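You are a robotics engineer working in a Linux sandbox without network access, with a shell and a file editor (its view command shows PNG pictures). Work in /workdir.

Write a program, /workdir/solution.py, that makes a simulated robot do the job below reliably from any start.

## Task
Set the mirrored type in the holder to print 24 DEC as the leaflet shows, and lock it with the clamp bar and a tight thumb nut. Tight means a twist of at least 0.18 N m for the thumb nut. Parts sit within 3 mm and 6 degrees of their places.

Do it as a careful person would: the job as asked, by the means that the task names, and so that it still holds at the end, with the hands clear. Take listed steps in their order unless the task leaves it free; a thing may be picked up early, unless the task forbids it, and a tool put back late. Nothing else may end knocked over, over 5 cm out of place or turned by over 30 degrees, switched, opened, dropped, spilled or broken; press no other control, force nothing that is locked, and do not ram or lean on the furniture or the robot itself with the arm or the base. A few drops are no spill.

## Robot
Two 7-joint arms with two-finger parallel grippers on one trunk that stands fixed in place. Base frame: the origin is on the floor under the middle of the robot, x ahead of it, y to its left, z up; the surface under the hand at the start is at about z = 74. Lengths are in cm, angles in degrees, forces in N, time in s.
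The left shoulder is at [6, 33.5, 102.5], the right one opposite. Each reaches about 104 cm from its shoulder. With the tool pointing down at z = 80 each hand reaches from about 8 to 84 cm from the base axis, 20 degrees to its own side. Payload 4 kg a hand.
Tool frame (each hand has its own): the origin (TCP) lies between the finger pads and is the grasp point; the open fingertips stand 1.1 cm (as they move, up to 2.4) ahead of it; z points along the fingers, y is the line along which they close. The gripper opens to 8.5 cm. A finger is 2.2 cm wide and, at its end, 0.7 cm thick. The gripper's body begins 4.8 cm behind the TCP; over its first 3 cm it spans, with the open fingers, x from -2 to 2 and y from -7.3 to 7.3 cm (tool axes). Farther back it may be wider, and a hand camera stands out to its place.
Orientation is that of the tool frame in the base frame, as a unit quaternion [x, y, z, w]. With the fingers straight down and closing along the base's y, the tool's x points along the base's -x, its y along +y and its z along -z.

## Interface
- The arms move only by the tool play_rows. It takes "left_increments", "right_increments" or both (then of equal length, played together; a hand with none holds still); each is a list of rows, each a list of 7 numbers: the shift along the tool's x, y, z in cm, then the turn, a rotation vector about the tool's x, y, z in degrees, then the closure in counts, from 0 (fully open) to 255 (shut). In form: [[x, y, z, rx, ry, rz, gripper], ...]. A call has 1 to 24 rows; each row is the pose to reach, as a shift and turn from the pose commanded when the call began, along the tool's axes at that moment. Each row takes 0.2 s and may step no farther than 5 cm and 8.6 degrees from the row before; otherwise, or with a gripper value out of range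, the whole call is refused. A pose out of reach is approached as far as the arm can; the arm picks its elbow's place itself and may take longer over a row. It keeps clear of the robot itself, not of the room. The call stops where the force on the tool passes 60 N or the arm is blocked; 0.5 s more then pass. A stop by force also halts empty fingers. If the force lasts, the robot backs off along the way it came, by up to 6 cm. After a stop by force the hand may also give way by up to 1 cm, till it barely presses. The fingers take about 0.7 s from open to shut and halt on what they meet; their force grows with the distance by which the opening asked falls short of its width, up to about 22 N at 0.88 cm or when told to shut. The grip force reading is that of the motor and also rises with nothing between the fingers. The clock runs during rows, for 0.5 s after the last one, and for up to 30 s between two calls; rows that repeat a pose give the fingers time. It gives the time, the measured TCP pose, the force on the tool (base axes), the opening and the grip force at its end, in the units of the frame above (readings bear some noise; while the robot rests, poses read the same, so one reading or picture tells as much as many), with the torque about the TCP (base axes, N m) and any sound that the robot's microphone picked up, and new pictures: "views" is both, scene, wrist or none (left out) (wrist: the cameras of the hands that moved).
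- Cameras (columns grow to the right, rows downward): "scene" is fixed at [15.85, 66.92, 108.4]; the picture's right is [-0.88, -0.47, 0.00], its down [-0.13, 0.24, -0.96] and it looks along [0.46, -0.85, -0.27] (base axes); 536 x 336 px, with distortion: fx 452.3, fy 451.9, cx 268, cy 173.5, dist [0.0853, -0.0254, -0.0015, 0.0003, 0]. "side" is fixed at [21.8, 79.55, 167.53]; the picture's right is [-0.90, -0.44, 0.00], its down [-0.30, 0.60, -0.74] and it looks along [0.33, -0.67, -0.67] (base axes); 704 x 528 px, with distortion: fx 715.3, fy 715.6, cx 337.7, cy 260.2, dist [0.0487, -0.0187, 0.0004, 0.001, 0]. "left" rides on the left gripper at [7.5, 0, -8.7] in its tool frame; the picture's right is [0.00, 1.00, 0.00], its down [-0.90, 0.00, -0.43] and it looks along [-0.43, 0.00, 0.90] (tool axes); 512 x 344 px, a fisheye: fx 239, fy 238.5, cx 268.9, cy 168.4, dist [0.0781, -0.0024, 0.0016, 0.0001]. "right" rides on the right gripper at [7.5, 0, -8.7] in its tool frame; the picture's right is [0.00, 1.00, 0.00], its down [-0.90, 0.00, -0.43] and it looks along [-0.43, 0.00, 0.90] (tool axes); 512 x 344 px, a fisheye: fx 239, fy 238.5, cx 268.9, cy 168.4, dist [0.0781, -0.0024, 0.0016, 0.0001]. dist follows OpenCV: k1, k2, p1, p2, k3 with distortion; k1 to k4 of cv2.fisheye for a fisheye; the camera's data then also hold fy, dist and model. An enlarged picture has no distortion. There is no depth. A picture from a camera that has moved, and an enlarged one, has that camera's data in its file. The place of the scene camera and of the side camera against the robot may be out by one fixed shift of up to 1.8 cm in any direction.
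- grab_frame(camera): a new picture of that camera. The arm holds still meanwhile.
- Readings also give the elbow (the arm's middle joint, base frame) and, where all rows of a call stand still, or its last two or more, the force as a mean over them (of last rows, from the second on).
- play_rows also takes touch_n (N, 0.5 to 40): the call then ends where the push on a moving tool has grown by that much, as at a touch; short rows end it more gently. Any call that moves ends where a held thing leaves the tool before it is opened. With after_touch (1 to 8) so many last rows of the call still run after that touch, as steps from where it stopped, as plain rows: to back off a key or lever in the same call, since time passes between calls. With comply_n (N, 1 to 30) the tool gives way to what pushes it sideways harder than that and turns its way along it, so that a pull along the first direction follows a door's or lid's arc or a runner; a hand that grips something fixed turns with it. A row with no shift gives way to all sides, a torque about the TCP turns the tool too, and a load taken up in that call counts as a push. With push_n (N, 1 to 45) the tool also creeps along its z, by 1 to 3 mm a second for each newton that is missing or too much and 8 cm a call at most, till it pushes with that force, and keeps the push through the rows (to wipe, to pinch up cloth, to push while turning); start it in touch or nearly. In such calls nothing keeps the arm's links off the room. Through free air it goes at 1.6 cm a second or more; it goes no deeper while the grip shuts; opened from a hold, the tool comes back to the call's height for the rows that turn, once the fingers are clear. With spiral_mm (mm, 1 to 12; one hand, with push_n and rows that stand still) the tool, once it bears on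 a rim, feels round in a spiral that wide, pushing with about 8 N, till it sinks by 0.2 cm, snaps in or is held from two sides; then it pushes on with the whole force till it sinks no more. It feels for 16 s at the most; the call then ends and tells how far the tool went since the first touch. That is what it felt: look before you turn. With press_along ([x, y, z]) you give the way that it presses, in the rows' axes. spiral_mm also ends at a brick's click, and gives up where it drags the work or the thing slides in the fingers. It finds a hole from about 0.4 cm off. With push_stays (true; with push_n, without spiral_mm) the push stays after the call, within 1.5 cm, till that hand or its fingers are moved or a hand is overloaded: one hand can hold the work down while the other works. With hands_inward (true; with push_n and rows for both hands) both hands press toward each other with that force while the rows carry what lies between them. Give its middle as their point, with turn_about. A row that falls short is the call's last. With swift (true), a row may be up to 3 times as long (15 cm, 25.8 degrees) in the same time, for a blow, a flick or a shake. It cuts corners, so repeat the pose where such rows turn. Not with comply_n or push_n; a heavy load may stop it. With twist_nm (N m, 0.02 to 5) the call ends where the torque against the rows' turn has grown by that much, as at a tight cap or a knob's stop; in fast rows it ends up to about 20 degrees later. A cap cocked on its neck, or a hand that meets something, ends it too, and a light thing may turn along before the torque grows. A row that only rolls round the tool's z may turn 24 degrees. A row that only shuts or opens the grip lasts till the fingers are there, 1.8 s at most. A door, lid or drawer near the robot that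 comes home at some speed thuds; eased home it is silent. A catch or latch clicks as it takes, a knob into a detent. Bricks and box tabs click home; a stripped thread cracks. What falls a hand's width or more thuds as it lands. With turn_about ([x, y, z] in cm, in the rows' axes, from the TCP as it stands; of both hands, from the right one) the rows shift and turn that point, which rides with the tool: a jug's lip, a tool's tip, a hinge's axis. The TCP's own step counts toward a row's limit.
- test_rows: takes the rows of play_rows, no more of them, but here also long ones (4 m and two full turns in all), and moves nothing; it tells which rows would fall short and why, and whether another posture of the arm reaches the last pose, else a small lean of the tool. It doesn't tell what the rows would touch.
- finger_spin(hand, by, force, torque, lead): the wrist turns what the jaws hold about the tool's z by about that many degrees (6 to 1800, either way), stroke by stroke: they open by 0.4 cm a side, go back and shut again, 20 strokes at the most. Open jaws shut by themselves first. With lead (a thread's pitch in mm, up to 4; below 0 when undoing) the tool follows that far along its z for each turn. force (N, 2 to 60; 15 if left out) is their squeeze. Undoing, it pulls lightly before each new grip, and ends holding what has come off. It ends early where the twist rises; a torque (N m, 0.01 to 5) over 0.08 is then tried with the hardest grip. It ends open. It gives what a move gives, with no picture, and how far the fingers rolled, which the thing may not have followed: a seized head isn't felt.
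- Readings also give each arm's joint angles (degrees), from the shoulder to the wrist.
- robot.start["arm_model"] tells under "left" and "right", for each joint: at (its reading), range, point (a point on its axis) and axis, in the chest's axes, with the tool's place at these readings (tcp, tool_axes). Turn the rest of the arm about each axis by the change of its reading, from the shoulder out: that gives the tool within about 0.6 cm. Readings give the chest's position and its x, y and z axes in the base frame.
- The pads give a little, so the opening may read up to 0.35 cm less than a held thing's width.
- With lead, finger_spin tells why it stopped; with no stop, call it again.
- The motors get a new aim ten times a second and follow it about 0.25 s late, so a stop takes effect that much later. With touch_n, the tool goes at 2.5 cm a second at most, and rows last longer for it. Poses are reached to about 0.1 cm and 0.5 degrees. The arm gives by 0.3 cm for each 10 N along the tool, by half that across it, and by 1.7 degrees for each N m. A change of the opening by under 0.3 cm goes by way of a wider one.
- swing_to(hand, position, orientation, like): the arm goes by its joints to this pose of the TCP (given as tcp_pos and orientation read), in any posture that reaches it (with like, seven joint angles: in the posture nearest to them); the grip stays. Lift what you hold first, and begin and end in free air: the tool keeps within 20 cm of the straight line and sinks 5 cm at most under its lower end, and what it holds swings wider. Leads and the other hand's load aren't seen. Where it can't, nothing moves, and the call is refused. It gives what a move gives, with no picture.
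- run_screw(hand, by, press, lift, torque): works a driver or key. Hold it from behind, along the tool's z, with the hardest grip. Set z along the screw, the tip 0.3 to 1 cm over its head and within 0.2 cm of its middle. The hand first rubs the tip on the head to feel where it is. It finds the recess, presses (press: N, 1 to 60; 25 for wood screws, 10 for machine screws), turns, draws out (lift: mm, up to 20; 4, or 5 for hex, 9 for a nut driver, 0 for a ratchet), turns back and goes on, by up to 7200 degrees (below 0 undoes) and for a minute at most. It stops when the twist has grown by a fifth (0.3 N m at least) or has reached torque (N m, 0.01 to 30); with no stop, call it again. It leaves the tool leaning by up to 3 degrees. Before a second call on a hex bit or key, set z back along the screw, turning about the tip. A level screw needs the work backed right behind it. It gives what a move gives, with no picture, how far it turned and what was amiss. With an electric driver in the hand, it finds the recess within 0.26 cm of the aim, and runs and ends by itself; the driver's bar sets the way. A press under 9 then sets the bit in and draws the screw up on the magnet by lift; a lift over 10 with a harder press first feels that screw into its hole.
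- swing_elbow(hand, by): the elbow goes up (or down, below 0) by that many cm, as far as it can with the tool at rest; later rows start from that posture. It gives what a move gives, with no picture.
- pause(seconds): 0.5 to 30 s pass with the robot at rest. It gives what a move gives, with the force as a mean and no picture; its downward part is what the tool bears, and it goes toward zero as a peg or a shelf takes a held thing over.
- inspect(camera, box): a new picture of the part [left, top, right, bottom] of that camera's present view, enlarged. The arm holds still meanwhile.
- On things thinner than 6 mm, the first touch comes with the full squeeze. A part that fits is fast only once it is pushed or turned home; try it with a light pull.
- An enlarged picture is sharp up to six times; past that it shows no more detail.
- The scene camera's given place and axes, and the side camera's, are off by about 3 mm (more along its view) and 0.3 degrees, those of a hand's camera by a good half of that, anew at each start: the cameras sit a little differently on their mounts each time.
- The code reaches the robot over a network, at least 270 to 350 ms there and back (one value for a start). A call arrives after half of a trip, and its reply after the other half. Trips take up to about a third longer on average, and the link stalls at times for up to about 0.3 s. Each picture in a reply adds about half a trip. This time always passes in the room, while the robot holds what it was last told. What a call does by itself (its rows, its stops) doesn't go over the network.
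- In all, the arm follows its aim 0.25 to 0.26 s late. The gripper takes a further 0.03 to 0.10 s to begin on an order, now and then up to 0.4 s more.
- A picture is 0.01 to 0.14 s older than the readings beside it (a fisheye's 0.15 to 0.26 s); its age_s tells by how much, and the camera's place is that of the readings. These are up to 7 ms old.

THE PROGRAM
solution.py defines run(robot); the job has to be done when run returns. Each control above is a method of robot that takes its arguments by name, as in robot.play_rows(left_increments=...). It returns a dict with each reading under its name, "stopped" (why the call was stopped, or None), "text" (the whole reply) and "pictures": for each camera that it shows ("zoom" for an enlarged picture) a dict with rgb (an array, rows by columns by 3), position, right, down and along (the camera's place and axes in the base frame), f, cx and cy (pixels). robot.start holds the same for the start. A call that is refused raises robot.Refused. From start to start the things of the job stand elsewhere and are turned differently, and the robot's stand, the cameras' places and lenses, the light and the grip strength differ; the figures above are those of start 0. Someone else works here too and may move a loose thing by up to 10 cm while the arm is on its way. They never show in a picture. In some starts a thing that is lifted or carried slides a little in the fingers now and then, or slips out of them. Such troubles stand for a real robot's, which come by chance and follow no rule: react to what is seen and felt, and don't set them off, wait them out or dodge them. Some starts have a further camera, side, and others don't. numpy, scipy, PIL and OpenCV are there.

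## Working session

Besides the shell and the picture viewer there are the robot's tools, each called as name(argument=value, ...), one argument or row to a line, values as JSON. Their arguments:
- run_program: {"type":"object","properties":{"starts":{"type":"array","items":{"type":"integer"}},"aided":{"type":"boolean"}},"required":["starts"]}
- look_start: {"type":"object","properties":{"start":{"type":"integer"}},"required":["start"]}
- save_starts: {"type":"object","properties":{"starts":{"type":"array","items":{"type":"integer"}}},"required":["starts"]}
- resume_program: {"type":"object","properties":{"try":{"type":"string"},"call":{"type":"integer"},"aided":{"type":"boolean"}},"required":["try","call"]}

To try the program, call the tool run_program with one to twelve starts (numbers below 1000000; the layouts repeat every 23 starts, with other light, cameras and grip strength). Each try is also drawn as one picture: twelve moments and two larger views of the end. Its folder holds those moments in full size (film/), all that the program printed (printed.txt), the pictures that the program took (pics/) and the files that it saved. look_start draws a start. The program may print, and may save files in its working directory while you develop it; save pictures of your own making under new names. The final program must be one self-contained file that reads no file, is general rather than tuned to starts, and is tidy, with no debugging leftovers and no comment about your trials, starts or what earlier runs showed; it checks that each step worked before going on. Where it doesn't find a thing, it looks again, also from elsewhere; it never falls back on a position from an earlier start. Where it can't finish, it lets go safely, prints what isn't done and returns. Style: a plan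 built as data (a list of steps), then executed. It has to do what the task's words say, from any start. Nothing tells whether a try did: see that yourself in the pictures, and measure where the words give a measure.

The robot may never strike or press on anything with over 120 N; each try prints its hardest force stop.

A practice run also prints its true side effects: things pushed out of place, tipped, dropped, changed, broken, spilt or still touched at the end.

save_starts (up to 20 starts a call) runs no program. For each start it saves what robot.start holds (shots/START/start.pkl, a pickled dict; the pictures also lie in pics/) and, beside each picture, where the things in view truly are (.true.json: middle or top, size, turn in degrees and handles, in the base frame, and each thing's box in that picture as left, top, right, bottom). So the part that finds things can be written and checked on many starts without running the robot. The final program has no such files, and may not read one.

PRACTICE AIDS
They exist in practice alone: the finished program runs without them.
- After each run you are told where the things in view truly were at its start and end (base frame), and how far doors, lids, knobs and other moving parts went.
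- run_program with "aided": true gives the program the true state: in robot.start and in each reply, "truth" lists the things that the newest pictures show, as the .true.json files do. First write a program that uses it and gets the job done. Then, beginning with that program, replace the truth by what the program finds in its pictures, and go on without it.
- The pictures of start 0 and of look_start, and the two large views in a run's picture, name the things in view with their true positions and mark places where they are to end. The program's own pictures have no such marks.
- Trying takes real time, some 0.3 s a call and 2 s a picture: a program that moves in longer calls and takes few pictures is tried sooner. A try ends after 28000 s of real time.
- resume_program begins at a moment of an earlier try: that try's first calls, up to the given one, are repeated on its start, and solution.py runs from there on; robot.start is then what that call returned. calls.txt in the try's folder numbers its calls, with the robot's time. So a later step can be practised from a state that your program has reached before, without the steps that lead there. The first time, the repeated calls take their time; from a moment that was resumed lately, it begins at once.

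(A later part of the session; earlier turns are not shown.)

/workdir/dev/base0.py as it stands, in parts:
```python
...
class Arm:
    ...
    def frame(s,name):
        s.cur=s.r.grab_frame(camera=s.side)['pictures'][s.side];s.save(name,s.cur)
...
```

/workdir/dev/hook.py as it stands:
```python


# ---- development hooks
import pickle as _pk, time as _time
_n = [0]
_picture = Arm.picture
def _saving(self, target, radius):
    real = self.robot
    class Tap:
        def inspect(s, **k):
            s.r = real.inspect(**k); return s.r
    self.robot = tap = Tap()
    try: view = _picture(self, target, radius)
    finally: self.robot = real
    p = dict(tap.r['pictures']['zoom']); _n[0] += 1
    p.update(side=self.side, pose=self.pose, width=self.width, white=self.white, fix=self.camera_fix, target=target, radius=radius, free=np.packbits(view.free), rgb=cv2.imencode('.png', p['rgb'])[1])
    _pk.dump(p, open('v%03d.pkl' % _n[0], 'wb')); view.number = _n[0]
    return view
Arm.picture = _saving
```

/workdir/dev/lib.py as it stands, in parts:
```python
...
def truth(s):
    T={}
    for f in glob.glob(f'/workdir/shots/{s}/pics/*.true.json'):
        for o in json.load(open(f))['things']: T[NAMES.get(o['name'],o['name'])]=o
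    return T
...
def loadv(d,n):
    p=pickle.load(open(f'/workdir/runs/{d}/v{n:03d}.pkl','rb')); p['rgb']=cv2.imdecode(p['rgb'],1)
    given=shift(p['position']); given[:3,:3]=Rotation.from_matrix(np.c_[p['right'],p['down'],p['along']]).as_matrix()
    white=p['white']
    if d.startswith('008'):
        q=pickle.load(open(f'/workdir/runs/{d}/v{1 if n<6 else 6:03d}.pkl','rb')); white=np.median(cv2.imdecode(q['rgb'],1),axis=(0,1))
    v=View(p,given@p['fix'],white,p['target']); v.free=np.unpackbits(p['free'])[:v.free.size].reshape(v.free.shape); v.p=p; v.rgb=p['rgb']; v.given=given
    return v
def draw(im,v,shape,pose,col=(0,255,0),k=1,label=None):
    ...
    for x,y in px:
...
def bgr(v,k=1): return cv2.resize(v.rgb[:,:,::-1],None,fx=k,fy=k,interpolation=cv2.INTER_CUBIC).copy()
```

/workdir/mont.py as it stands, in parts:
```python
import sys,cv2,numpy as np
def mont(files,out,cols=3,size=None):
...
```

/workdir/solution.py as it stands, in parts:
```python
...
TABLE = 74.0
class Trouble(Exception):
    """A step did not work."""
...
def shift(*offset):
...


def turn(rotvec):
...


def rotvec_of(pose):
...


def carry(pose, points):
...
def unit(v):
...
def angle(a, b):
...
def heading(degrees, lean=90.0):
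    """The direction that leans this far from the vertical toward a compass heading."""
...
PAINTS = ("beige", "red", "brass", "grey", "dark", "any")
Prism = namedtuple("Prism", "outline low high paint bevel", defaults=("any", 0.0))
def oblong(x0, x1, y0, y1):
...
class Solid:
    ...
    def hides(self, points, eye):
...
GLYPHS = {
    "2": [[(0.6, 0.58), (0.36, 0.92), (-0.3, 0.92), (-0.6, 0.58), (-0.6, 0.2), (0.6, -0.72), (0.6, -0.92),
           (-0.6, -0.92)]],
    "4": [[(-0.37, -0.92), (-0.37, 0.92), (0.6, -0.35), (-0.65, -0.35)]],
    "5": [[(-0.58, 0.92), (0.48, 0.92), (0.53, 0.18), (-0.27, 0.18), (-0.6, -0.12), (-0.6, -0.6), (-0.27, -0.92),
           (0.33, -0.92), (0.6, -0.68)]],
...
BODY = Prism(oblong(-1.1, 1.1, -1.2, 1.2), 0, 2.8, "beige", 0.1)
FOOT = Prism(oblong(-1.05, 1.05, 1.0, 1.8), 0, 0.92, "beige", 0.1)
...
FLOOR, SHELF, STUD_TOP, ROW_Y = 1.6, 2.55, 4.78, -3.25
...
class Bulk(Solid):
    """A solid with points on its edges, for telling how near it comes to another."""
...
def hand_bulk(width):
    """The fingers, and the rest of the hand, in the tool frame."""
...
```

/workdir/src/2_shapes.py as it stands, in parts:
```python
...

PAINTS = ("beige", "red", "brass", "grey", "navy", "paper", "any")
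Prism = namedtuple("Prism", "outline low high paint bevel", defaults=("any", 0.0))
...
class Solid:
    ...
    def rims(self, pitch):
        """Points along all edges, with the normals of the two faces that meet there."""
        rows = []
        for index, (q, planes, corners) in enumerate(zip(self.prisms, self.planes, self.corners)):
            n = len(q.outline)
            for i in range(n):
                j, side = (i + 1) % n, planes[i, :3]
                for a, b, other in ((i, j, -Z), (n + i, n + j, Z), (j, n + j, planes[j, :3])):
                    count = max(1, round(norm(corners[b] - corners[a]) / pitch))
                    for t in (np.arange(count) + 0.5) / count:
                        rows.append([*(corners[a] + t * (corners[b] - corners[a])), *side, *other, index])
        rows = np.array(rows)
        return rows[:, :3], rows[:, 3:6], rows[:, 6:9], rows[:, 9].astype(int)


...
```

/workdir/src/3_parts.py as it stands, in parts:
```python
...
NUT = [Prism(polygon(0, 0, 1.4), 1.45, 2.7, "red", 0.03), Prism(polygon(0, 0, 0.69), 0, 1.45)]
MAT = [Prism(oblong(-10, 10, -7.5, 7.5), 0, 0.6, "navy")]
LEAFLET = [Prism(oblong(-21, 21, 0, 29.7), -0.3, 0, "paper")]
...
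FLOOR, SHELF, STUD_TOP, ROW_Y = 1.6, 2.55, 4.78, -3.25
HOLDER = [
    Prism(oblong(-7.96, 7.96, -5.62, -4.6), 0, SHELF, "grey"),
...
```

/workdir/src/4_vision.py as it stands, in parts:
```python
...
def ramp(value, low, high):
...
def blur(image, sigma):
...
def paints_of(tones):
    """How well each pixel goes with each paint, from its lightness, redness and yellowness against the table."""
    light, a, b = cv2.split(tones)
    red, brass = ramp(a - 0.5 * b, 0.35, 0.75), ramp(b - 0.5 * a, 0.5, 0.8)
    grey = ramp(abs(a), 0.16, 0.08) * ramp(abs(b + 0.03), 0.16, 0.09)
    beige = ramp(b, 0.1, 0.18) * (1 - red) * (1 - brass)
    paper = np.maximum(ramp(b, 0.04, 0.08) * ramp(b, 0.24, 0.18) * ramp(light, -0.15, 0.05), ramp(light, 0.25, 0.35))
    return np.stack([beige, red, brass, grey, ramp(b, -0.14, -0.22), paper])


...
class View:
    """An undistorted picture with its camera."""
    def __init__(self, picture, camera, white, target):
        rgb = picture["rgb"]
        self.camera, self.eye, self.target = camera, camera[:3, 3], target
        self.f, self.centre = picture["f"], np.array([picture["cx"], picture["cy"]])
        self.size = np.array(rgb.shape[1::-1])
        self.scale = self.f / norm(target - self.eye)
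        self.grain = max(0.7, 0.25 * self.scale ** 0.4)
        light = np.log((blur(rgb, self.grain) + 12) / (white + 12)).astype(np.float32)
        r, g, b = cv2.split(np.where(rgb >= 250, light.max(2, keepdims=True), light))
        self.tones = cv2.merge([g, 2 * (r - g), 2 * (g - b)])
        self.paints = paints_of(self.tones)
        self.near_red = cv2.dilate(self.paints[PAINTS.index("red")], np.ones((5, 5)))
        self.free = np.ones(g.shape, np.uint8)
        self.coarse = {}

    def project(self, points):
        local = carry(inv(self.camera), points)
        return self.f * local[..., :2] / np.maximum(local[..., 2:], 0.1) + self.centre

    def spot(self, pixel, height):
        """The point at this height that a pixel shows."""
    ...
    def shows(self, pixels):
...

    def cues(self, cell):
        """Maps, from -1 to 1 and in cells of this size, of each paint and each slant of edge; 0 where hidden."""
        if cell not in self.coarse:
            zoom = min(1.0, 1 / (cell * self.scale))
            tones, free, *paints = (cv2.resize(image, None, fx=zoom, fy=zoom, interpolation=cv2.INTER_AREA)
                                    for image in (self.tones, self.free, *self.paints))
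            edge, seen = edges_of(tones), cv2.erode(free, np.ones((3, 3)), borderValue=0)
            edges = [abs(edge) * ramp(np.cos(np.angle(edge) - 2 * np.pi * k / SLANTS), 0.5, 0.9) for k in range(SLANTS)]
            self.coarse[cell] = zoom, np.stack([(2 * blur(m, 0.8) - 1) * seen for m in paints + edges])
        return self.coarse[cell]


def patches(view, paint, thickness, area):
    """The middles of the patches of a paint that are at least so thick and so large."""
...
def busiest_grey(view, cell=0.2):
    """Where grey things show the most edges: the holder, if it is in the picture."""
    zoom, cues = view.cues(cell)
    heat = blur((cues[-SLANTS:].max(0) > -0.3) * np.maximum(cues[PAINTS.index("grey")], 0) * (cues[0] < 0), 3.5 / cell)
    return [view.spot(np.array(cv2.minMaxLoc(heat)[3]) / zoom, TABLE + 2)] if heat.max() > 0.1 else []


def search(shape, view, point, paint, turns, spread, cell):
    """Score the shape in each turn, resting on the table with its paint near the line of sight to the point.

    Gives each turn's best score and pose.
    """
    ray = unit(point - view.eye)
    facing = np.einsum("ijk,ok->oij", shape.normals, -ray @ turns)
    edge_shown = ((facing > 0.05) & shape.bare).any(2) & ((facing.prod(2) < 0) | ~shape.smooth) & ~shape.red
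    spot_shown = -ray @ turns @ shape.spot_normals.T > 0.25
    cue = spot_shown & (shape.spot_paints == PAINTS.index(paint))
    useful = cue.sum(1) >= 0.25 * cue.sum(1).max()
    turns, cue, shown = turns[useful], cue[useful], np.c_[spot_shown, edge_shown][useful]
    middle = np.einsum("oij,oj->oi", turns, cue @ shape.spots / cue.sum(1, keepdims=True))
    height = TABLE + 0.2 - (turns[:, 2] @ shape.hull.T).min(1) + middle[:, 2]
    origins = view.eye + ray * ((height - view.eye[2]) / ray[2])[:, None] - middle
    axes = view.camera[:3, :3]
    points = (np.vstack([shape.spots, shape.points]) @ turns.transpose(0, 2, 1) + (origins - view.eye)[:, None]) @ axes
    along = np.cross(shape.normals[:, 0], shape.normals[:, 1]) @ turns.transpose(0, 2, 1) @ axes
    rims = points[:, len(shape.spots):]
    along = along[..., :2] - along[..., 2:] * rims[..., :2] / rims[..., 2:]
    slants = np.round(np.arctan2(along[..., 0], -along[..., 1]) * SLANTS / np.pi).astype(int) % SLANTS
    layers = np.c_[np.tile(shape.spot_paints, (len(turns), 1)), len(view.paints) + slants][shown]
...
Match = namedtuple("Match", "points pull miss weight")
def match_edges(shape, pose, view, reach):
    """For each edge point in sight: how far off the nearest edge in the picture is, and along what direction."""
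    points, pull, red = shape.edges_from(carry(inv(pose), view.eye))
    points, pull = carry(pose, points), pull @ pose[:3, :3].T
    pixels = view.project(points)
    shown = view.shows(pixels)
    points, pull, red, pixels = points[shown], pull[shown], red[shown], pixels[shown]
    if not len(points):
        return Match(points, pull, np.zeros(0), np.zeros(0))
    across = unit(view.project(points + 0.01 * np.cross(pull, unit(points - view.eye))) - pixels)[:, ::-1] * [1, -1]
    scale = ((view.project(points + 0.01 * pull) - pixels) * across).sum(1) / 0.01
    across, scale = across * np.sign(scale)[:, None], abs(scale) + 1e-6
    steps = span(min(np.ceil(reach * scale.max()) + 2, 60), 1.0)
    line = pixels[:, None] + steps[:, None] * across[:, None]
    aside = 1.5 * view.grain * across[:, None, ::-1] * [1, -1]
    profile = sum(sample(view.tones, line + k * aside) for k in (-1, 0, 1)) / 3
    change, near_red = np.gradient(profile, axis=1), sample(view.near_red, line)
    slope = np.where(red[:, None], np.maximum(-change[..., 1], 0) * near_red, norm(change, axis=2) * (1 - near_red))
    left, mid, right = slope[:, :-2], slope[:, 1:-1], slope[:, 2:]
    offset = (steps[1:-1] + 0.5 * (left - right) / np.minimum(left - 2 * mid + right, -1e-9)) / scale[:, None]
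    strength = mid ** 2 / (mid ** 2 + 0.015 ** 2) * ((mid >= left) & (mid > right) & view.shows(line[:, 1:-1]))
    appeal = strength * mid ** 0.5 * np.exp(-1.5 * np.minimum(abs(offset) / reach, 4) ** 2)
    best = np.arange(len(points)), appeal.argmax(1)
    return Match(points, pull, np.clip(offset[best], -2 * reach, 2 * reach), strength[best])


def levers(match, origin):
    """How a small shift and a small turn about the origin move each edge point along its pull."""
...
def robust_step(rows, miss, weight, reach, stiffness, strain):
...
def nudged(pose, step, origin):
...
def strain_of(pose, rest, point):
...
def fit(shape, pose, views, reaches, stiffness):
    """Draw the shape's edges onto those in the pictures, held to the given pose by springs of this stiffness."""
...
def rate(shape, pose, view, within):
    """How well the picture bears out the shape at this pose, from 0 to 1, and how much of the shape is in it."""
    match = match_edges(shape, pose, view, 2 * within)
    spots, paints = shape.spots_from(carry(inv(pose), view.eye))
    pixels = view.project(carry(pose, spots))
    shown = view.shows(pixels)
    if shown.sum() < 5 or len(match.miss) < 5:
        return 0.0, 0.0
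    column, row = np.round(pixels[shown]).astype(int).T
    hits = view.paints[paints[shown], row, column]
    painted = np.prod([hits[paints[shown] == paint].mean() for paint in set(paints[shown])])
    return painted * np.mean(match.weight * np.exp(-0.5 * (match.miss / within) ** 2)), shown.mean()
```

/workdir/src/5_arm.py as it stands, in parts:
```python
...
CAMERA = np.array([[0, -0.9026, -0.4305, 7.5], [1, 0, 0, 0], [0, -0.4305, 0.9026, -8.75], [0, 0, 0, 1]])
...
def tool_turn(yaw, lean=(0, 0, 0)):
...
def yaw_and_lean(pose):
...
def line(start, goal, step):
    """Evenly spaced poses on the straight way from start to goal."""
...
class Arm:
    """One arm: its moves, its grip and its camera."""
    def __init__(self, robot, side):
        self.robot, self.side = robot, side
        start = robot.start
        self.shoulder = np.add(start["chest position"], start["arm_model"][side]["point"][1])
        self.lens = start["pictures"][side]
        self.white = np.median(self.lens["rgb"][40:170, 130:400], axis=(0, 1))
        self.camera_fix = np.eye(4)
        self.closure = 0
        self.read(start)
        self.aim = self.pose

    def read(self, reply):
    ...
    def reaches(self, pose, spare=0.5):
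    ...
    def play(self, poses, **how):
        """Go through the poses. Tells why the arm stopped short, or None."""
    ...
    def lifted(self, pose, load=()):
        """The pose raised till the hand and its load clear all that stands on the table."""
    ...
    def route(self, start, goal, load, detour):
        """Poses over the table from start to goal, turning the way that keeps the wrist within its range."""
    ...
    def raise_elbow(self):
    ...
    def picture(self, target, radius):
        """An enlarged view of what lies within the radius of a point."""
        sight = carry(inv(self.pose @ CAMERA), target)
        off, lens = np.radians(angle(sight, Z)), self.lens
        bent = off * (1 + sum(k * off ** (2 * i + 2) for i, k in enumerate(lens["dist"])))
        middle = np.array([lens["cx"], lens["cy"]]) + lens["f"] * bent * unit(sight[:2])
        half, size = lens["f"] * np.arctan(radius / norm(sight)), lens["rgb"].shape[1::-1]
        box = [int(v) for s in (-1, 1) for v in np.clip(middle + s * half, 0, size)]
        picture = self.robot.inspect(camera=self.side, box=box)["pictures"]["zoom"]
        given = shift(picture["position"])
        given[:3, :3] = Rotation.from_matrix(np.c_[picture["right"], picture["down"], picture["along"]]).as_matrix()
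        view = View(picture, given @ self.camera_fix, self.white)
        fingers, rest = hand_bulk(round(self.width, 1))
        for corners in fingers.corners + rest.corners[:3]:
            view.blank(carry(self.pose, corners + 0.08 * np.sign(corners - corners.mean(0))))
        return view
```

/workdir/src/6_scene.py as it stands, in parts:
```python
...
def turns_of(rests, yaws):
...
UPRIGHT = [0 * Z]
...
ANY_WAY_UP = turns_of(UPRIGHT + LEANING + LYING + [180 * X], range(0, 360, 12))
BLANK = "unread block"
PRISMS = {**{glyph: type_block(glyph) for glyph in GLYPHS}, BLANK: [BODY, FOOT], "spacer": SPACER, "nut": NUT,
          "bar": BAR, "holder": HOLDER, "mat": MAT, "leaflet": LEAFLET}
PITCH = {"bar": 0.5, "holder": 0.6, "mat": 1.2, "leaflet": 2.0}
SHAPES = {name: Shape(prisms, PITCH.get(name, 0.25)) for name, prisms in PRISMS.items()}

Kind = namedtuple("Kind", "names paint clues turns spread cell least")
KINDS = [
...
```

```bash
cd /workdir && python - <<'EOF'
s=open('src/4_vision.py').read()
s=s.replace('''def search(shape, view, point, paint, turns, spread, cell):
    """Score the shape in each turn, resting on the table with its paint near the line of sight to the point.
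''','''def search(shape, view, point, ground, paint, turns, spread, cell):
    """Score the shape in each turn, resting on the ground with its paint near the line of sight to the point.
''').replace("height = TABLE + 0.2 - (turns","height = ground - (turns")
s=s.replace('''        self.coarse = {}
''','''        self.screens = []
        self.coarse = {}
''')
s=s.replace('''    def cues(self, cell):''','''    def sees(self, points):
        seen = self.shows(self.project(points))
        for solid, pose in self.screens:
            seen[seen] = ~solid.hides(carry(inv(pose), points[seen]), carry(inv(pose), self.eye))
        return seen

    def cues(self, cell):''')
s=s.replace('''    pixels = view.project(points)
    shown = view.shows(pixels)
    points, pull, red, pixels = points[shown], pull[shown], red[shown], pixels[shown]
''','''    shown = view.sees(points)
    points, pull, red, pixels = points[shown], pull[shown], red[shown], view.project(points[shown])
''')
s=s.replace('''    pixels = view.project(carry(pose, spots))
    shown = view.shows(pixels)
''','''    pixels, shown = view.project(carry(pose, spots)), view.sees(carry(pose, spots))
''')
s+='''

def calibrate(shape, pose, views):
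    """Fit a shape that stands level on the table, and the camera's error on its mount, to views from one camera."""
    cameras, fix, rest = [view.camera for view in views], np.eye(4), pose
    stiffness = np.diag([0, 0, 20, 3e5, 3e5, 0] + [0.1] * 3 + [300] * 3)
    for reach in (0.4, 0.4, 0.3, 0.2, 0.15, 0.1, 0.08, 0.06, 0.06):
        matches, rows = [match_edges(shape, pose, view, reach) for view in views], []
        for match, view in zip(matches, views):
            on_camera = levers(match, view.eye).reshape(-1, 2, 3) @ view.camera[:3, :3]
            rows.append(np.c_[levers(match, pose[:3, 3]), -on_camera.reshape(-1, 6)])
        match = Match(*map(np.concatenate, zip(*matches)))
        strain = np.r_[strain_of(pose, rest, 0 * Z), strain_of(fix, np.eye(4), 0 * Z)]
        step = robust_step(np.vstack(rows), match.miss, match.weight, reach, stiffness, strain)
        pose, fix = nudged(pose, step[:6], pose[:3, 3]), fix @ nudged(np.eye(4), step[6:], 0 * Z)
        for view, camera in zip(views, cameras):
            view.camera = camera @ fix
    return pose, fix
'''
s=s.replace("self.camera, self.eye, self.target = camera, camera[:3, 3], target","self.camera, self.target = camera, target")
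s=s.replace('''    def project(self, points):''','''    @property
    def eye(self):
        return self.camera[:3, 3]

    def project(self, points):''')
open('src/4_vision.py','w').write(s)

s=open('src/5_arm.py').read()
s=s.replace('''        self.white = np.median(self.lens["rgb"][40:170, 130:400], axis=(0, 1))
''','''        self.white = None
''')
s=s.replace('''        view = View(picture, given @ self.camera_fix, self.white)
''','''        if self.white is None:
            self.white = np.median(picture["rgb"], axis=(0, 1))
        view = View(picture, given @ self.camera_fix, self.white, target)
''')
open('src/5_arm.py','w').write(s)

s=open('src/6_scene.py').read()
a=s.index('Kind = namedtuple')
s=s[:a]+'''RELIEF = Prism(oblong(-0.8, 0.8, -1.1, 1.1), 2.8, 3.0)
BULKS = {name: Bulk([BODY, FOOT, RELIEF] if prisms[0] is BODY else prisms, PITCH.get(name, 0.4))
         for name, prisms in PRISMS.items()}

Kind = namedtuple("Kind", "names paint clues turns spread cell least")
RED = Kind([*GLYPHS, "nut"], "red", lambda view: patches(view, "red", 0, 0.3), ANY_WAY_UP, 0.16, 0.08, 0.3)
GREY = Kind(["spacer"], "grey", grey_squares, ANY_WAY_UP, 0.6, 0.07, 0.3)
BRASS = Kind(["bar"], "brass", lambda view: patches(view, "brass", 0.8, 10),
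             turns_of(UPRIGHT + [90 * X], range(0, 180, 4)), 2.4, 0.15, 0.3)
BEIGE = Kind([BLANK], "beige", lambda view: patches(view, "beige", 1.4, 3), ANY_WAY_UP, 0.5, 0.08, 0.3)
STEEL = Kind(["holder"], "grey", busiest_grey, turns_of(UPRIGHT, range(0, 360, 4)), 4.0, 0.2, 0.3)
NAVY = Kind(["mat"], "navy", lambda view: patches(view, "navy", 2, 100), turns_of(UPRIGHT, range(0, 180, 4)), 6, 0.3, 0.3)
PAPER = Kind(["leaflet"], "paper", lambda view: [view.target], turns_of([63 * X], range(-120, -59, 3)), 18, 0.5, 0.2)
Thing = namedtuple("Thing", "name pose quality share")


def recognise(kind, view, point, ground):
    """The thing of this kind that best explains what the picture shows at the point."""
    guesses = []
    for name in kind.names:
        scores, poses = search(SHAPES[name], view, point, ground, kind.paint, kind.turns, kind.spread, kind.cell)
        guesses += [(score, name, pose) for score, pose in zip(scores, poses)]
    tried, things = [], []
    for _, name, pose in sorted(guesses, key=lambda guess: -guess[0])[:80]:
        if len(tried) < 5 and all(name != n or norm(rotvec_of(pose @ inv(p))) > 40 for n, p in tried):
            tried.append((name, pose))
            shape = SHAPES[name]
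            stiffness = np.diag([0, 0, 1] + [shape.radius ** 3 * 0.1] * 2 + [0])
            pose = fit(shape, pose, [view], kind.cell * np.array([4, 3, 2, 2, 1.5, 1.2, 1]), stiffness)
            things.append(Thing(name, pose, *rate(shape, pose, view, 0.6 * kind.cell)))
    return max(things, key=lambda thing: thing.quality)


def middle_of(thing):
    return carry(thing.pose, SHAPES[thing.name].middle)


def gap_between(bulk, pose, other, other_pose):
    """About how far apart two bodies are; below zero if they overlap."""
    relative = inv(other_pose) @ pose
    apart = norm(carry(relative, bulk.middle) - other.middle) - bulk.radius - other.radius
    if apart > 3:
        return apart
    return min(other.gaps(carry(relative, bulk.skin)).min(), bulk.gaps(carry(inv(relative), other.skin)).min())


class Scene:
    """What stands where on the table."""

    def __init__(self):
        self.things = []

    def get(self, name):
        return next((thing for thing in self.things if thing.name == name), None)

    def forget(self, name):
        self.things = [thing for thing in self.things if thing.name != name]

    def add(self, new):
        def replaced(thing):
            near = norm(middle_of(thing) - middle_of(new))
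            if thing.name == new.name:
                return near < {"mat": 10, BLANK: 1.5}.get(new.name, np.inf)
            return near < 1.5 and not {thing.name, new.name} & {"mat", "holder"}

        self.things = [thing for thing in self.things if not replaced(thing)] + [new]

    def on_sight(self, view, point):
        """The things that the line of sight through a point meets."""
        end = view.spot(view.project(point), TABLE)
        return [thing.name for thing in self.things
                if BULKS[thing.name].hides(carry(inv(thing.pose), [end]), carry(inv(thing.pose), view.eye))[0]]

    def is_new(self, view, point, paint):
        if not (25 < point[0] < 95 and abs(point[1]) < 62):
            return False
        met = self.on_sight(view, point)
        return not any(name == "leaflet" or PAINTS.index(paint) in SHAPES[name].spot_paints for name in met)

    def ground(self, view, point):
        met = self.on_sight(view, point)
        return TABLE + (0.3 if "mat" in met else 0)

    def room(self, bulk, pose, but=()):
        """The gap between a body and the nearest thing, the table included."""
        gaps = [gap_between(bulk, pose, BULKS[thing.name], thing.pose) for thing in self.things if thing.name not in but]
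        return min(gaps + [carry(pose, bulk.hull)[:, 2].min() - TABLE])
'''
open('src/6_scene.py','w').write(s)
EOF
cat > src/7_looks.py <<'EOF'
# ---------------------------------------------------------------- looking about

TILES = {"left": [(66, 10), (68, 38), (48, 40), (48, 12)], "right": [(66, -10), (68, -36), (48, -38), (48, -12)]}
SIGHTS = [unit(np.array([-np.tan(np.radians(down)), np.tan(np.radians(aside)), 1]))
          for down in (12, 0, 24) for aside in (0, -20, 20)]


class Lookout:
    """Moves the arms, one at a time, through free air and keeps the scene up to date."""

    def __init__(self, robot):
        self.arms = {side: Arm(robot, side) for side in ("left", "right")}
        self.scene = Scene()
        self.arm = None

    def misses_leaflet(self, pose, width=8.5, margin=2.0):
        leaflet = self.scene.get("leaflet")
        return not leaflet or all(gap_between(bulk, pose, BULKS["leaflet"], leaflet.pose) > margin
                                  for bulk in hand_bulk(width))

    def travel(self, arm, goal, load=()):
        """Go up, over the table and down to the goal. The load is given as points in the tool frame."""
        start = arm.lifted(arm.aim, load)
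        for detour in (0, 5, 10, 16):
            poses = arm.route(start, goal, load, detour)
            if all(self.misses_leaflet(pose, round(arm.width, 1), 0.8) for pose in poses[:-2]):
                break
        else:
            raise Trouble("the leaflet is in the way")
        stopped = arm.play(line(arm.aim, start, 1.5) + poses + line(poses[-1], goal, 1.0))
        if stopped:
            raise Trouble(f"the {arm.side} arm stopped on its way: {stopped}")
        arm.raise_elbow()

    def park(self, arm):
        side = np.sign(arm.shoulder[1])
        self.travel(arm, shift(42, 38 * side, 100) @ tool_turn(90 * side))

    def use(self, side):
        """Make way for this arm."""
        if self.arm is not self.arms[side]:
            self.park(self.arms["left" if side == "right" else "right"])
            self.arm = self.arms[side]
            self.arm.raise_elbow()
        return self.arm

    def look(self, target, distance, radius, way=Z, yaw=None):
        """A view of the target from about this distance and way, with the tool at about this yaw if one is given."""
        arm, target = self.arm, np.array(target, float)
        outward = np.cross(unit((target - arm.shoulder) * [1, 1, 0]), Z)
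        wish, effort = (yaw_and_lean(arm.aim)[0], 0.1) if yaw is None else (yaw, 0.5)
        choices = []
        for twist, lean, (rank, sight) in product(range(-180, 180, 20), (0, 14, 28, 42), enumerate(SIGHTS)):
            tool = tool_turn(wish + twist, lean * outward)
            back = -tool[:3, :3] @ sight
            pose = shift(target + distance * back) @ tool @ shift(-CAMERA[:3, 3])
            choices.append((angle(back, way) + effort * abs(twist) + 0.2 * lean + 0.7 * rank, len(choices), pose))
        for _, _, pose in sorted(choices):
            pose = arm.lifted(pose)
            if arm.reaches(pose, 1.5) and self.misses_leaflet(pose):
                self.travel(arm, pose)
                return arm.picture(target, radius)
        raise Trouble(f"the {arm.side} camera can't get near {target.round()}")

    def notice(self, view, kinds=(NAVY, RED, BRASS, BEIGE, GREY)):
        """Add to the scene what is new in the view, with a closer picture of each small thing."""
        for kind in kinds:
            tries = 3 if kind is GREY else 20
            for point in kind.clues(view):
                if not tries or not self.scene.is_new(view, point, kind.paint):
                    continue
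                close, tries = view, tries - 1
                if kind.cell * view.scale < 2.5 and kind.cell < 0.2:
                    close = self.arm.picture(point, 2.2 * SHAPES[kind.names[0]].radius ** 0.8)
                    point = min(kind.clues(close), key=lambda clue: norm(clue - point), default=point)
                thing = recognise(kind, close, point, self.scene.ground(close, point))
                print("   seen", getattr(close, "number", 0), thing.name, middle_of(thing).round(1), round(thing.quality, 2), round(thing.share, 2))  # DEV
                if thing.quality > kind.least and thing.share > 0.6:
                    self.scene.add(thing)
                    if kind is GREY:
                        break

    def find_leaflet(self):
        for y, way in ((4, heading(170, 60)), (-8, heading(160, 50)), (16, heading(185, 55))):
            view = self.look((86, y, 83), 44, 34, way)
            thing = recognise(PAPER, view, view.target, TABLE)
            print("   seen", view.number, thing.name, middle_of(thing).round(1), rotvec_of(thing.pose).round(), round(thing.quality, 2), round(thing.share, 2))  # DEV
            if thing.quality > PAPER.least:
                return self.scene.add(thing)
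        raise Trouble("the leaflet is not to be seen")

    def find_holder(self):
        for x, y in ((62, 2), (64, -14), (64, 18), (48, 0), (56, -28), (56, 32)):
            self.notice(self.look((x, y, TABLE), 32, 20), [STEEL])
            if self.scene.get("holder"):
                return
        raise Trouble("the holder is not to be seen")

    def measure_holder(self):
        """Look at the holder from all round, to learn just where it is and how the camera sits on the hand."""
        holder = self.scene.get("holder")
        middle = carry(holder.pose, (0, -2, SHELF))
        side = np.sign(self.arm.shoulder[1])
        views = [self.look(middle, distance, 9, heading(side * yaw + 180, lean), side * yaw) for yaw, distance, lean in
                 ((80, 17, 25), (100, 28, 0), (170, 22, 15), (250, 28, 20), (270, 17, 25))]
        level = shift(*holder.pose[:2, 3], TABLE) @ turn(rotvec_of(holder.pose)[2] * Z)
        pose, fix = calibrate(SHAPES["holder"], level, views)
        quality = np.mean([rate(SHAPES["holder"], pose, view, 0.05)[0] for view in views])
        print("   holder", pose[:3, 3].round(2), rotvec_of(pose).round(2), "fix", fix[:3, 3].round(2), rotvec_of(fix).round(2), round(quality, 2))  # DEV
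        if quality < 0.2:
            raise Trouble("the holder could not be measured")
        self.arm.camera_fix = self.arm.camera_fix @ fix
        self.scene.add(Thing("holder", pose, quality, 1.0))

    def survey(self, way=Z):
        for x, y in TILES[self.arm.side]:
            self.notice(self.look((x, y, TABLE + 1), 29, 19, way))
EOF
cat > dev/build.sh <<'EOF'
#!/bin/bash
cd /workdir; cat src/[1-9]*.py dev/hook.py $1 > solution.py; python -c "import ast;ast.parse(open('solution.py').read())"
EOF
chmod +x dev/build.sh
cat > dev/run_survey.py <<'EOF'
def run(robot):
    c=Lookout(robot)
    c.use('left'); c.look((50,15,TABLE),30,19); c.find_leaflet(); c.find_holder(); c.measure_holder(); c.survey()
    c.use('right'); c.look((50,-15,TABLE),30,19); c.measure_holder(); c.survey()
    _pk.dump([tuple(t) for t in c.scene.things],open('scene.pkl','wb'))
    print(sorted(t.name for t in c.scene.things), _time.process_time())
EOF
dev/build.sh dev/run_survey.py; cd dev; cat > t4.py <<'EOF'
from lib import *
ims=[]
for s,n,kind in [(4,5,PAPER),(8,5,PAPER),(11,5,PAPER),(4,8,STEEL),(1,3,STEEL),(8,3,NAVY)]:
    v=loadv(f'008_start{s}',n); im=bgr(v,2)
    for pt in kind.clues(v):
        t=time.time(); b=recognise(kind,v,pt,TABLE); print(s,n,b.name,b.pose[:3,3].round(1),middle_of(b).round(1),Rotation.from_matrix(b.pose[:3,:3]).as_euler('ZXY',degrees=True).round(1),round(b.quality,2),round(b.share,2),round(time.time()-t,1))
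        draw(im,v,SHAPES[b.name],b.pose,k=2,label=b.name)
    ims.append(im)
mont(ims,'../tmp/a.png',3,640)
EOF
python t4.py
```

```text
4 5 leaflet [82.5 -5.1 74.3] [88.9 -2.6 87.4] [-69.3  63.    0.5] 0.29 1.0 0.4
8 5 leaflet [85.7 -4.7 73.8] [92.6 -4.5 86.9] [-88.3  62.9  -0.1] 0.34 1.0 0.3
11 5 leaflet [79.1 14.  74.3] [86.  14.5 87.5] [-85.4  62.9  -0.1] 0.57 0.88 0.3
4 8 holder [71.7 -7.5 73.9] [69.7 -7.5 76.3] [-90.3   0.1  -0. ] 0.86 1.0 0.7
1 3 holder [59.  11.  73.9] [60.9 10.9 76.3] [89.6 -0.1 -0. ] 0.51 1.0 0.6
8 3 mat [63.1 23.  73.9] [63.1 23.  74.2] [90.1  0.  -0.1] 0.71 1.0 0.2
```

View /workdir/tmp/a.png

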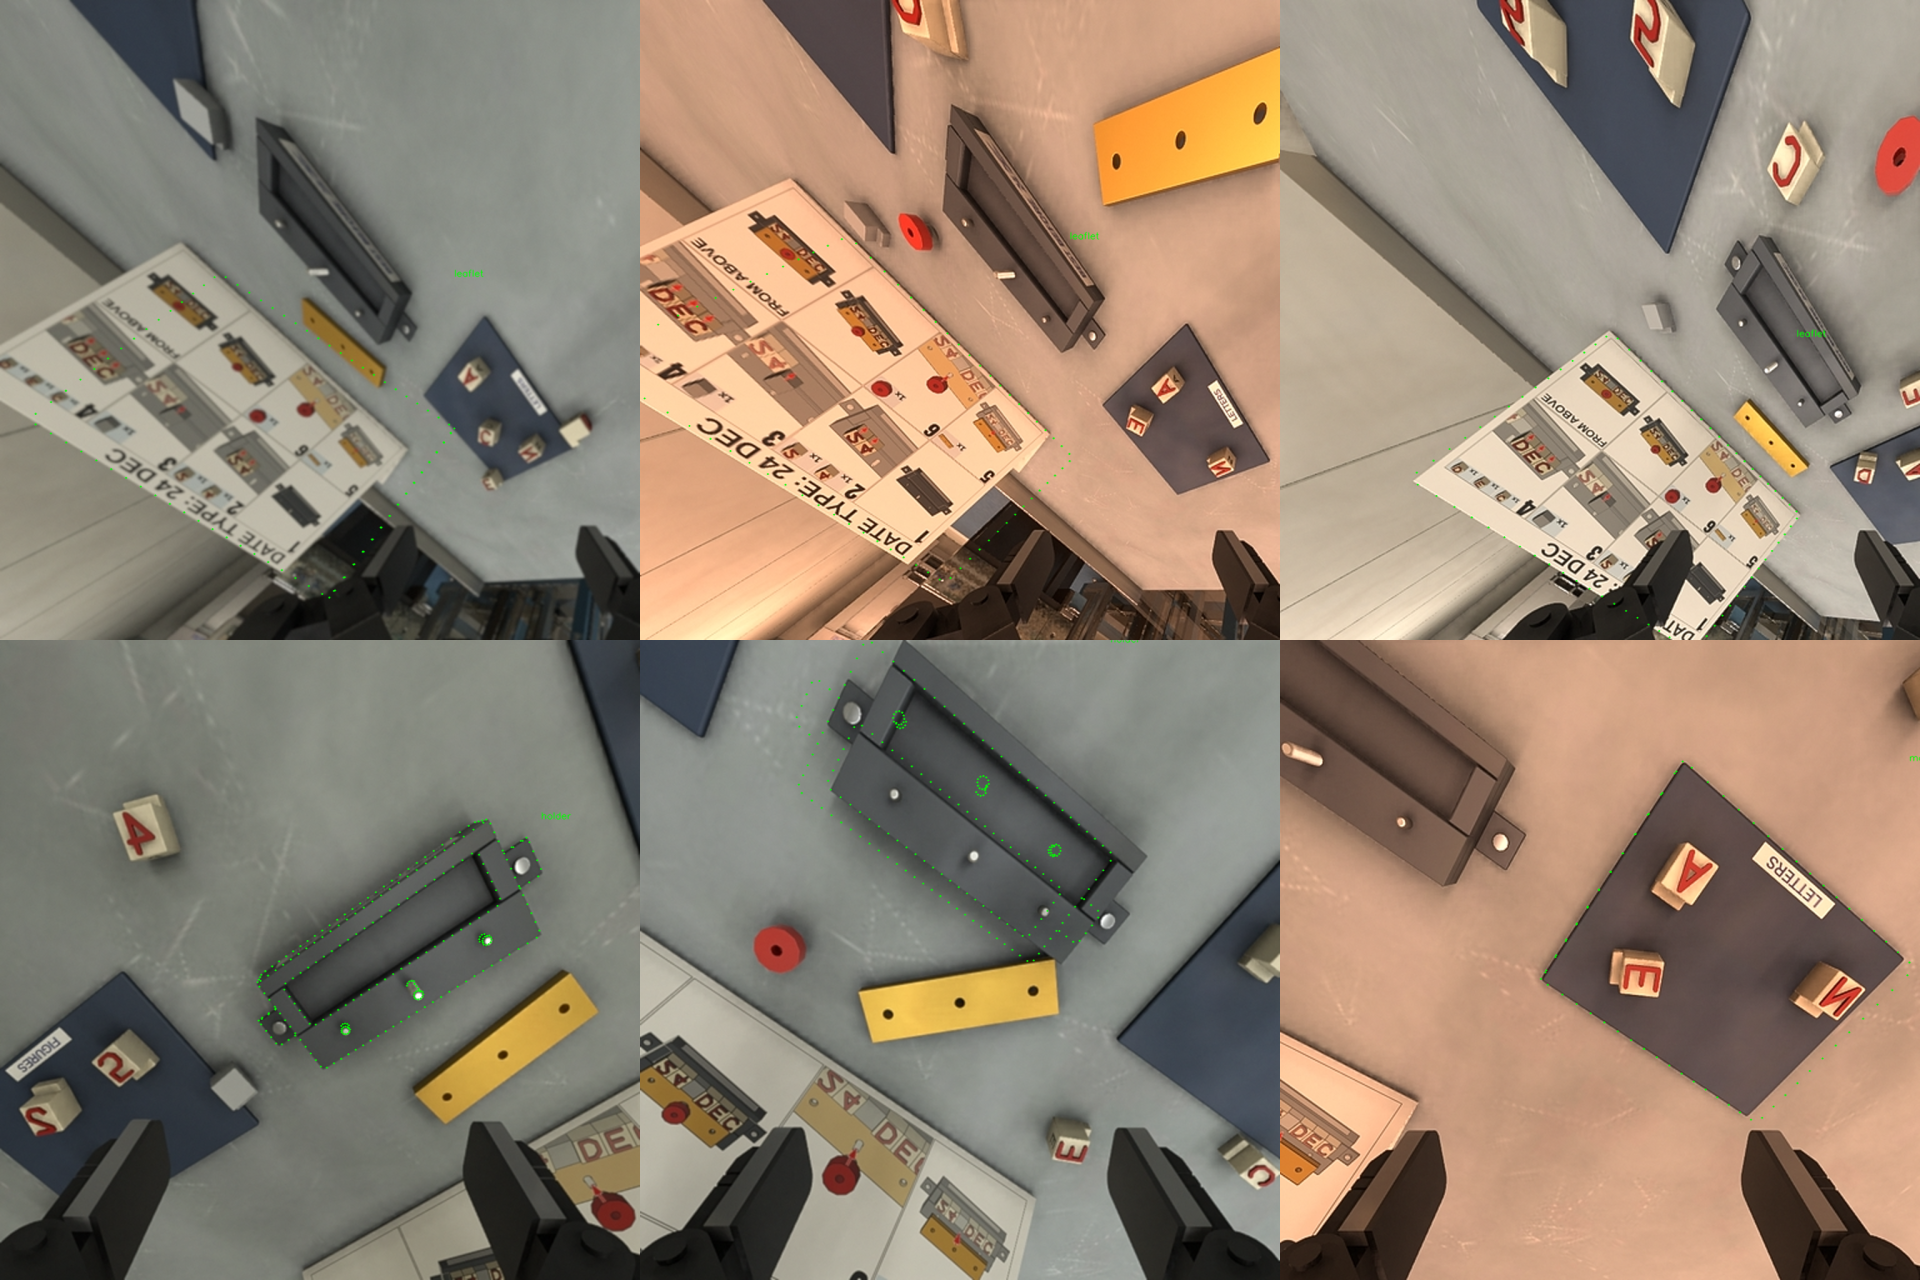

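```bash
cd /workdir/dev; cat > t5.py <<'EOF'
from lib import *
for s in (1,2,4,6,8,11):
    T=truth(s); A=T.get('A'); 
    for n in (3,8):
        v=loadv(f'008_start{s}',n)
        for pt in STEEL.clues(v):
            sc,P=search(SHAPES['holder'],v,pt,TABLE,'grey',STEEL.turns,4,.2); o=np.argsort(-sc)[:3]
            b=recognise(STEEL,v,pt,TABLE)
            print(s,n,pt.round(1),[(round(float(sc[i]),2),int(i*4),P[i][:2,3].round(1).tolist()) for i in o],b.pose[:2,3].round(1),rotvec_of(b.pose)[2].round(),round(b.quality,2),round(b.share,2))
    for n in (5,10):
        v=loadv(f'008_start{s}',n); b=recognise(PAPER,v,np.array([88,0,87.]),TABLE)
        print('   leaf',b.pose[:3,3].round(1),Rotation.from_matrix(b.pose[:3,:3]).as_euler('ZXY',degrees=True).round(1),round(b.quality,2),round(b.share,2))
    for n in (3,7):
        v=loadv(f'008_start{s}',n)
        m=(v.paints[PAINTS.index('navy')]>.5).astype(np.uint8)*v.free; m=cv2.morphologyEx(m,cv2.MORPH_OPEN,np.ones((5,5)))
        c=max(cv2.findContours(m,cv2.RETR_EXTERNAL,cv2.CHAIN_APPROX_NONE)[0],key=cv2.contourArea)[:,0]
        r=cv2.minAreaRect(np.array([v.spot(p,74.5)[:2] for p in c],np.float32)); print('   mat',np.round(r[0],1),np.round(r[1],1),round(r[2]))
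EOF
python t5.py
```

```text
1 3 [58.6  6.8 76. ] [(0.17, 88, [59.3, 11.0]), (0.16, 84, [59.3, 11.1]), (0.15, 92, [59.3, 10.9])] [59. 11.] 90.0 0.51 1.0
1 8 [59.2  4.1 76. ] [(0.13, 16, [61.7, 7.1]), (0.13, 8, [62.5, 8.0]), (0.13, 188, [62.9, 3.0])] [63.   3.1] -177.0 0.31 0.72
   leaf [79.2 11.7 74.2] [-94.7  62.9   0. ] 0.53 0.9
   leaf [78.8 11.3 74.2] [-95.1  62.9   0.3] 0.47 0.94
   mat [62.8 33.7] [22.8 10.9] 52
   mat [ 63.  -19.4] [11.3  6.3] 55
2 3 [63.4  0.9 76. ] [(0.26, 272, [66.8, 2.7]), (0.22, 88, [64.0, 2.0]), (0.22, 92, [64.4, 2.3])] [66.8  2.5] -90.0 0.58 0.98
2 8 [63.5 -0.9 76. ] [(0.19, 176, [60.2, -5.7]), (0.18, 356, [59.8, -1.8]), (0.18, 344, [61.5, -0.4])] [63.4  0.2] -90.0 0.4 0.92
   leaf [84.2  1.7 74.3] [-86.6  63.    0. ] 0.57 0.98
   leaf [84.1  1.8 74.2] [-86.9  62.9   0.1] 0.57 1.0
   mat [63.1 32.6] [15.  19.1] 0
   mat [ 63. -20.] [13.8 14.9] 90
4 3 [69.7 -4.  76. ] [(0.2, 180, [65.6, -5.1]), (0.18, 252, [71.2, -2.4]), (0.18, 248, [71.0, -2.5])] [65.3 -1.3] -0.0 0.51 0.63
4 8 [ 68.1 -10.3  76. ] [(0.32, 272, [71.9, -7.5]), (0.3, 268, [71.9, -7.6]), (0.2, 264, [71.0, -7.7])] [71.7 -7.5] -90.0 0.86 1.0
   leaf [90.1 -9.1 74. ] [-86.   62.9   0.2] 0.56 1.0
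   leaf [90.1 -9.1 74.1] [-86.9  62.9   0.1] 0.43 0.8
   mat [67.8 17.5] [14.8 18.8] 0
   mat [ 67.9 -32.5] [18.8 14.8] 90
6 3 [58.9  7.6 76. ] [(0.16, 272, [61.9, 3.6]), (0.15, 88, [59.1, 3.8]), (0.13, 84, [58.8, 3.9])] [61.8  3.7] -90.0 0.57 0.84
6 8 [58.9 -4.5 76. ] [(0.17, 92, [58.7, -0.9]), (0.15, 96, [58.7, -0.6]), (0.14, 88, [59.2, -0.4])] [61.8 -0.9] -90.0 0.52 0.86
   leaf [77.9 -5.  74.3] [-90.7  63.   -0.1] 0.53 0.96
   leaf [77.9 -5.7 74. ] [-90.6  62.9  -0.3] 0.6 0.9
   mat [58.1 27.5] [15.  18.9] 0
   mat [ 58.  -23.1] [15.  18.9] 0
8 3 [63.8 -2.  76. ] [(0.34, 272, [66.9, -2.5]), (0.31, 268, [66.8, -2.7]), (0.27, 276, [67.3, -2.4])] [66.9 -2.5] -90.0 0.92 0.71
8 8 [63.2 -7.1 76. ] [(0.39, 272, [66.6, -3.2]), (0.37, 268, [66.6, -3.3]), (0.32, 88, [63.8, -3.0])] [66.7 -2.7] -90.0 0.88 1.0
   leaf [ 85.2 -10.5  74.3] [-88.4  63.   -0.2] 0.49 0.96
   leaf [ 84.9 -10.9  73.9] [-88.6  62.8  -0.1] 0.58 0.82
   mat [63.1 22.5] [14.8 18.8] 0
   mat [ 62.9 -27.7] [18.7 14.7] 90
11 3 [58.9 16.4 76. ] [(0.29, 268, [61.9, 12.3]), (0.26, 272, [61.5, 12.4]), (0.21, 88, [59.1, 12.6])] [61.7 12.4] -90.0 0.92 1.0
11 8 [59.5  4.6 76. ] [(0.14, 8, [62.8, 8.1]), (0.13, 336, [64.0, 4.9]), (0.13, 16, [62.1, 8.4])] [63.8  3.5] -172.0 0.29 0.76
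   leaf [79.1 14.  74.3] [-85.4  62.9  -0.1] 0.57 0.88
   leaf [79.6 14.  74.1] [-85.6  63.   -0.1] 0.63 0.89
   mat [62.9 33.8] [22.2 10.7] 52
   mat [ 61.4 -17.5] [9.  8.6] 90
```

```bash
cd /workdir && python - <<'EOF'
s=open('src/2_shapes.py').read()
s=s.replace('"grey", "navy"','"grey", "dark", "navy"')
s=s.replace("count = max(1, round(norm(corners[b] - corners[a]) / pitch))","count = int(norm(corners[b] - corners[a]) / pitch + (0.618 * (i + 1)) % 1)")
s=s.replace("for t in (np.arange(count) + 0.5) / count:","for t in (np.arange(count) + 0.5) / max(count, 1):")
open('src/2_shapes.py','w').write(s)
s=open('src/3_parts.py').read()
a=s.index('HOLDER = [');s=s[:a]+s[a:].replace('"grey"','"dark"')
s=s.replace("oblong(-10, 10, -7.5, 7.5)","oblong(-9.5, 9.5, -7.5, 7.5)")
open('src/3_parts.py','w').write(s)
s=open('src/4_vision.py').read()
s=s.replace("brass, grey, ramp(b","brass, grey, grey * ramp(light, 0, -0.2), ramp(b")
s=s.replace("            self.coarse[cell] = zoom, np.stack([(2 * blur(m, 0.8) - 1) * seen for m in paints + edges])","""            maps = paints + [cv2.dilate(slant, np.ones((2, 2))) for slant in edges]
            self.coarse[cell] = zoom, np.stack([(2 * blur(m, 0.8) - 1) * seen for m in maps])""")
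s=s.replace("cv2.dilate(slant, np.ones((2, 2)))","cv2.dilate(slant, np.ones((3, 3)))")
s=s.replace('''PAINTS.index("grey")], 0) * (cues[0] < 0), 3.5 / cell)''','''PAINTS.index("dark")], 0), 3.5 / cell)''')
s=s.replace("Where grey things show","Where dark grey things show").replace("busiest_grey","busiest_dark")
open('src/4_vision.py','w').write(s)
s=open('src/6_scene.py').read()
s=s.replace('"grey", busiest_grey','"dark", busiest_dark')
open('src/6_scene.py','w').write(s)
EOF
cd dev; sed -i "s/'grey',STEEL/'dark',STEEL/; /for n in (5,10)/,\$d" t5.py; python t5.py
```

```text
1 3 [59.   8.5 76. ] [(0.71, 272, [62.0, 12.5]), (0.7, 268, [62.0, 12.3]), (0.55, 276, [62.4, 12.6])] [61.8 12.5] -90.0 0.92 1.0
1 8 [59.8  5.  76. ] [(0.07, 184, [55.9, 5.5]), (0.07, 172, [55.6, 6.7]), (0.07, 176, [55.7, 6.3])] [55.4  6.2] 179.0 0.55 0.15
2 3 [64.   3.7 76. ] [(0.54, 272, [66.6, 6.7]), (0.53, 268, [66.9, 6.6]), (0.52, 88, [64.1, 6.4])] [66.8  6.4] -90.0 0.67 1.0
2 8 [61.2  7.2 76. ] [(0.43, 272, [66.5, 7.7]), (0.43, 268, [67.0, 7.6]), (0.39, 276, [66.1, 7.5])] [66.7  7.7] -90.0 0.83 0.62
4 3 [69.4 -4.  76. ] [(0.3, 272, [71.7, -7.4]), (0.3, 268, [71.2, -7.5]), (0.28, 264, [70.7, -7.6])] [71.5 -7.5] -90.0 0.91 0.3
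4 8 [68.5 -9.7 76. ] [(0.73, 268, [71.5, -7.4]), (0.7, 272, [71.9, -7.3]), (0.65, 264, [71.5, -7.5])] [71.7 -7.5] -90.0 0.85 1.0
6 3 [56.7  3.5 76. ] [(0.56, 272, [61.8, 2.5]), (0.53, 268, [61.7, 2.4]), (0.49, 92, [58.9, 2.5])] [61.8  2.6] -90.0 0.89 0.74
6 8 [58.5 -0.3 76. ] [(0.53, 268, [61.9, 2.1]), (0.49, 272, [61.8, 2.2]), (0.46, 88, [59.1, 1.5])] [61.8  2. ] -90.0 0.87 0.69
8 3 [61.8 -2.3 76. ] [(0.55, 268, [66.8, -2.6]), (0.54, 272, [66.9, -2.5]), (0.5, 264, [66.3, -2.3])] [66.9 -2.5] -90.0 0.93 0.71
8 8 [63.5  0.9 76. ] [(0.58, 268, [66.6, -2.2]), (0.54, 272, [66.9, -2.1]), (0.48, 264, [66.2, -2.3])] [66.7 -2.7] -90.0 0.86 1.0
11 3 [59.1 14.9 76. ] [(0.72, 268, [61.7, 12.3]), (0.69, 272, [61.7, 12.4]), (0.57, 264, [62.1, 12.2])] [61.7 12.4] -90.0 0.93 1.0
11 8 [60.3  5.7 76. ] [(0.08, 184, [56.3, 5.7]), (0.08, 172, [56.1, 6.9]), (0.08, 176, [56.2, 6.5])] [55.7  6.3] -180.0 0.63 0.15
```

```bash
cd /workdir && python - <<'EOF'
s=open('src/7_looks.py').read()
s=s.replace('''        level = shift(*holder.pose[:2, 3], TABLE) @ turn(rotvec_of(holder.pose)[2] * Z)
''','''        rough = recognise(STEEL, views[1], middle, TABLE).pose
        level = shift(*rough[:2, 3], TABLE) @ turn(rotvec_of(rough)[2] * Z)
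''')
s=s.replace("self.look(middle, distance, 9,","self.look(middle, distance, 11,")
s=s.replace("self.look((86, y, 83), 44, 34, way)","self.look((86, y, 87), 44, 36, way)")
open('src/7_looks.py','w').write(s)
s=open('src/6_scene.py').read()
s=s.replace("range(0, 360, 4)), 4.0, 0.2, 0.3)","range(0, 360, 4)), 5.0, 0.2, 0.6)").replace("18, 0.5, 0.2)","18, 0.5, 0.4)")
open('src/6_scene.py','w').write(s)
s=open('dev/hook.py').read()
open('dev/hook.py','w').write(s)
EOF
dev/build.sh dev/run_survey.py
```

```text
(no output)
```

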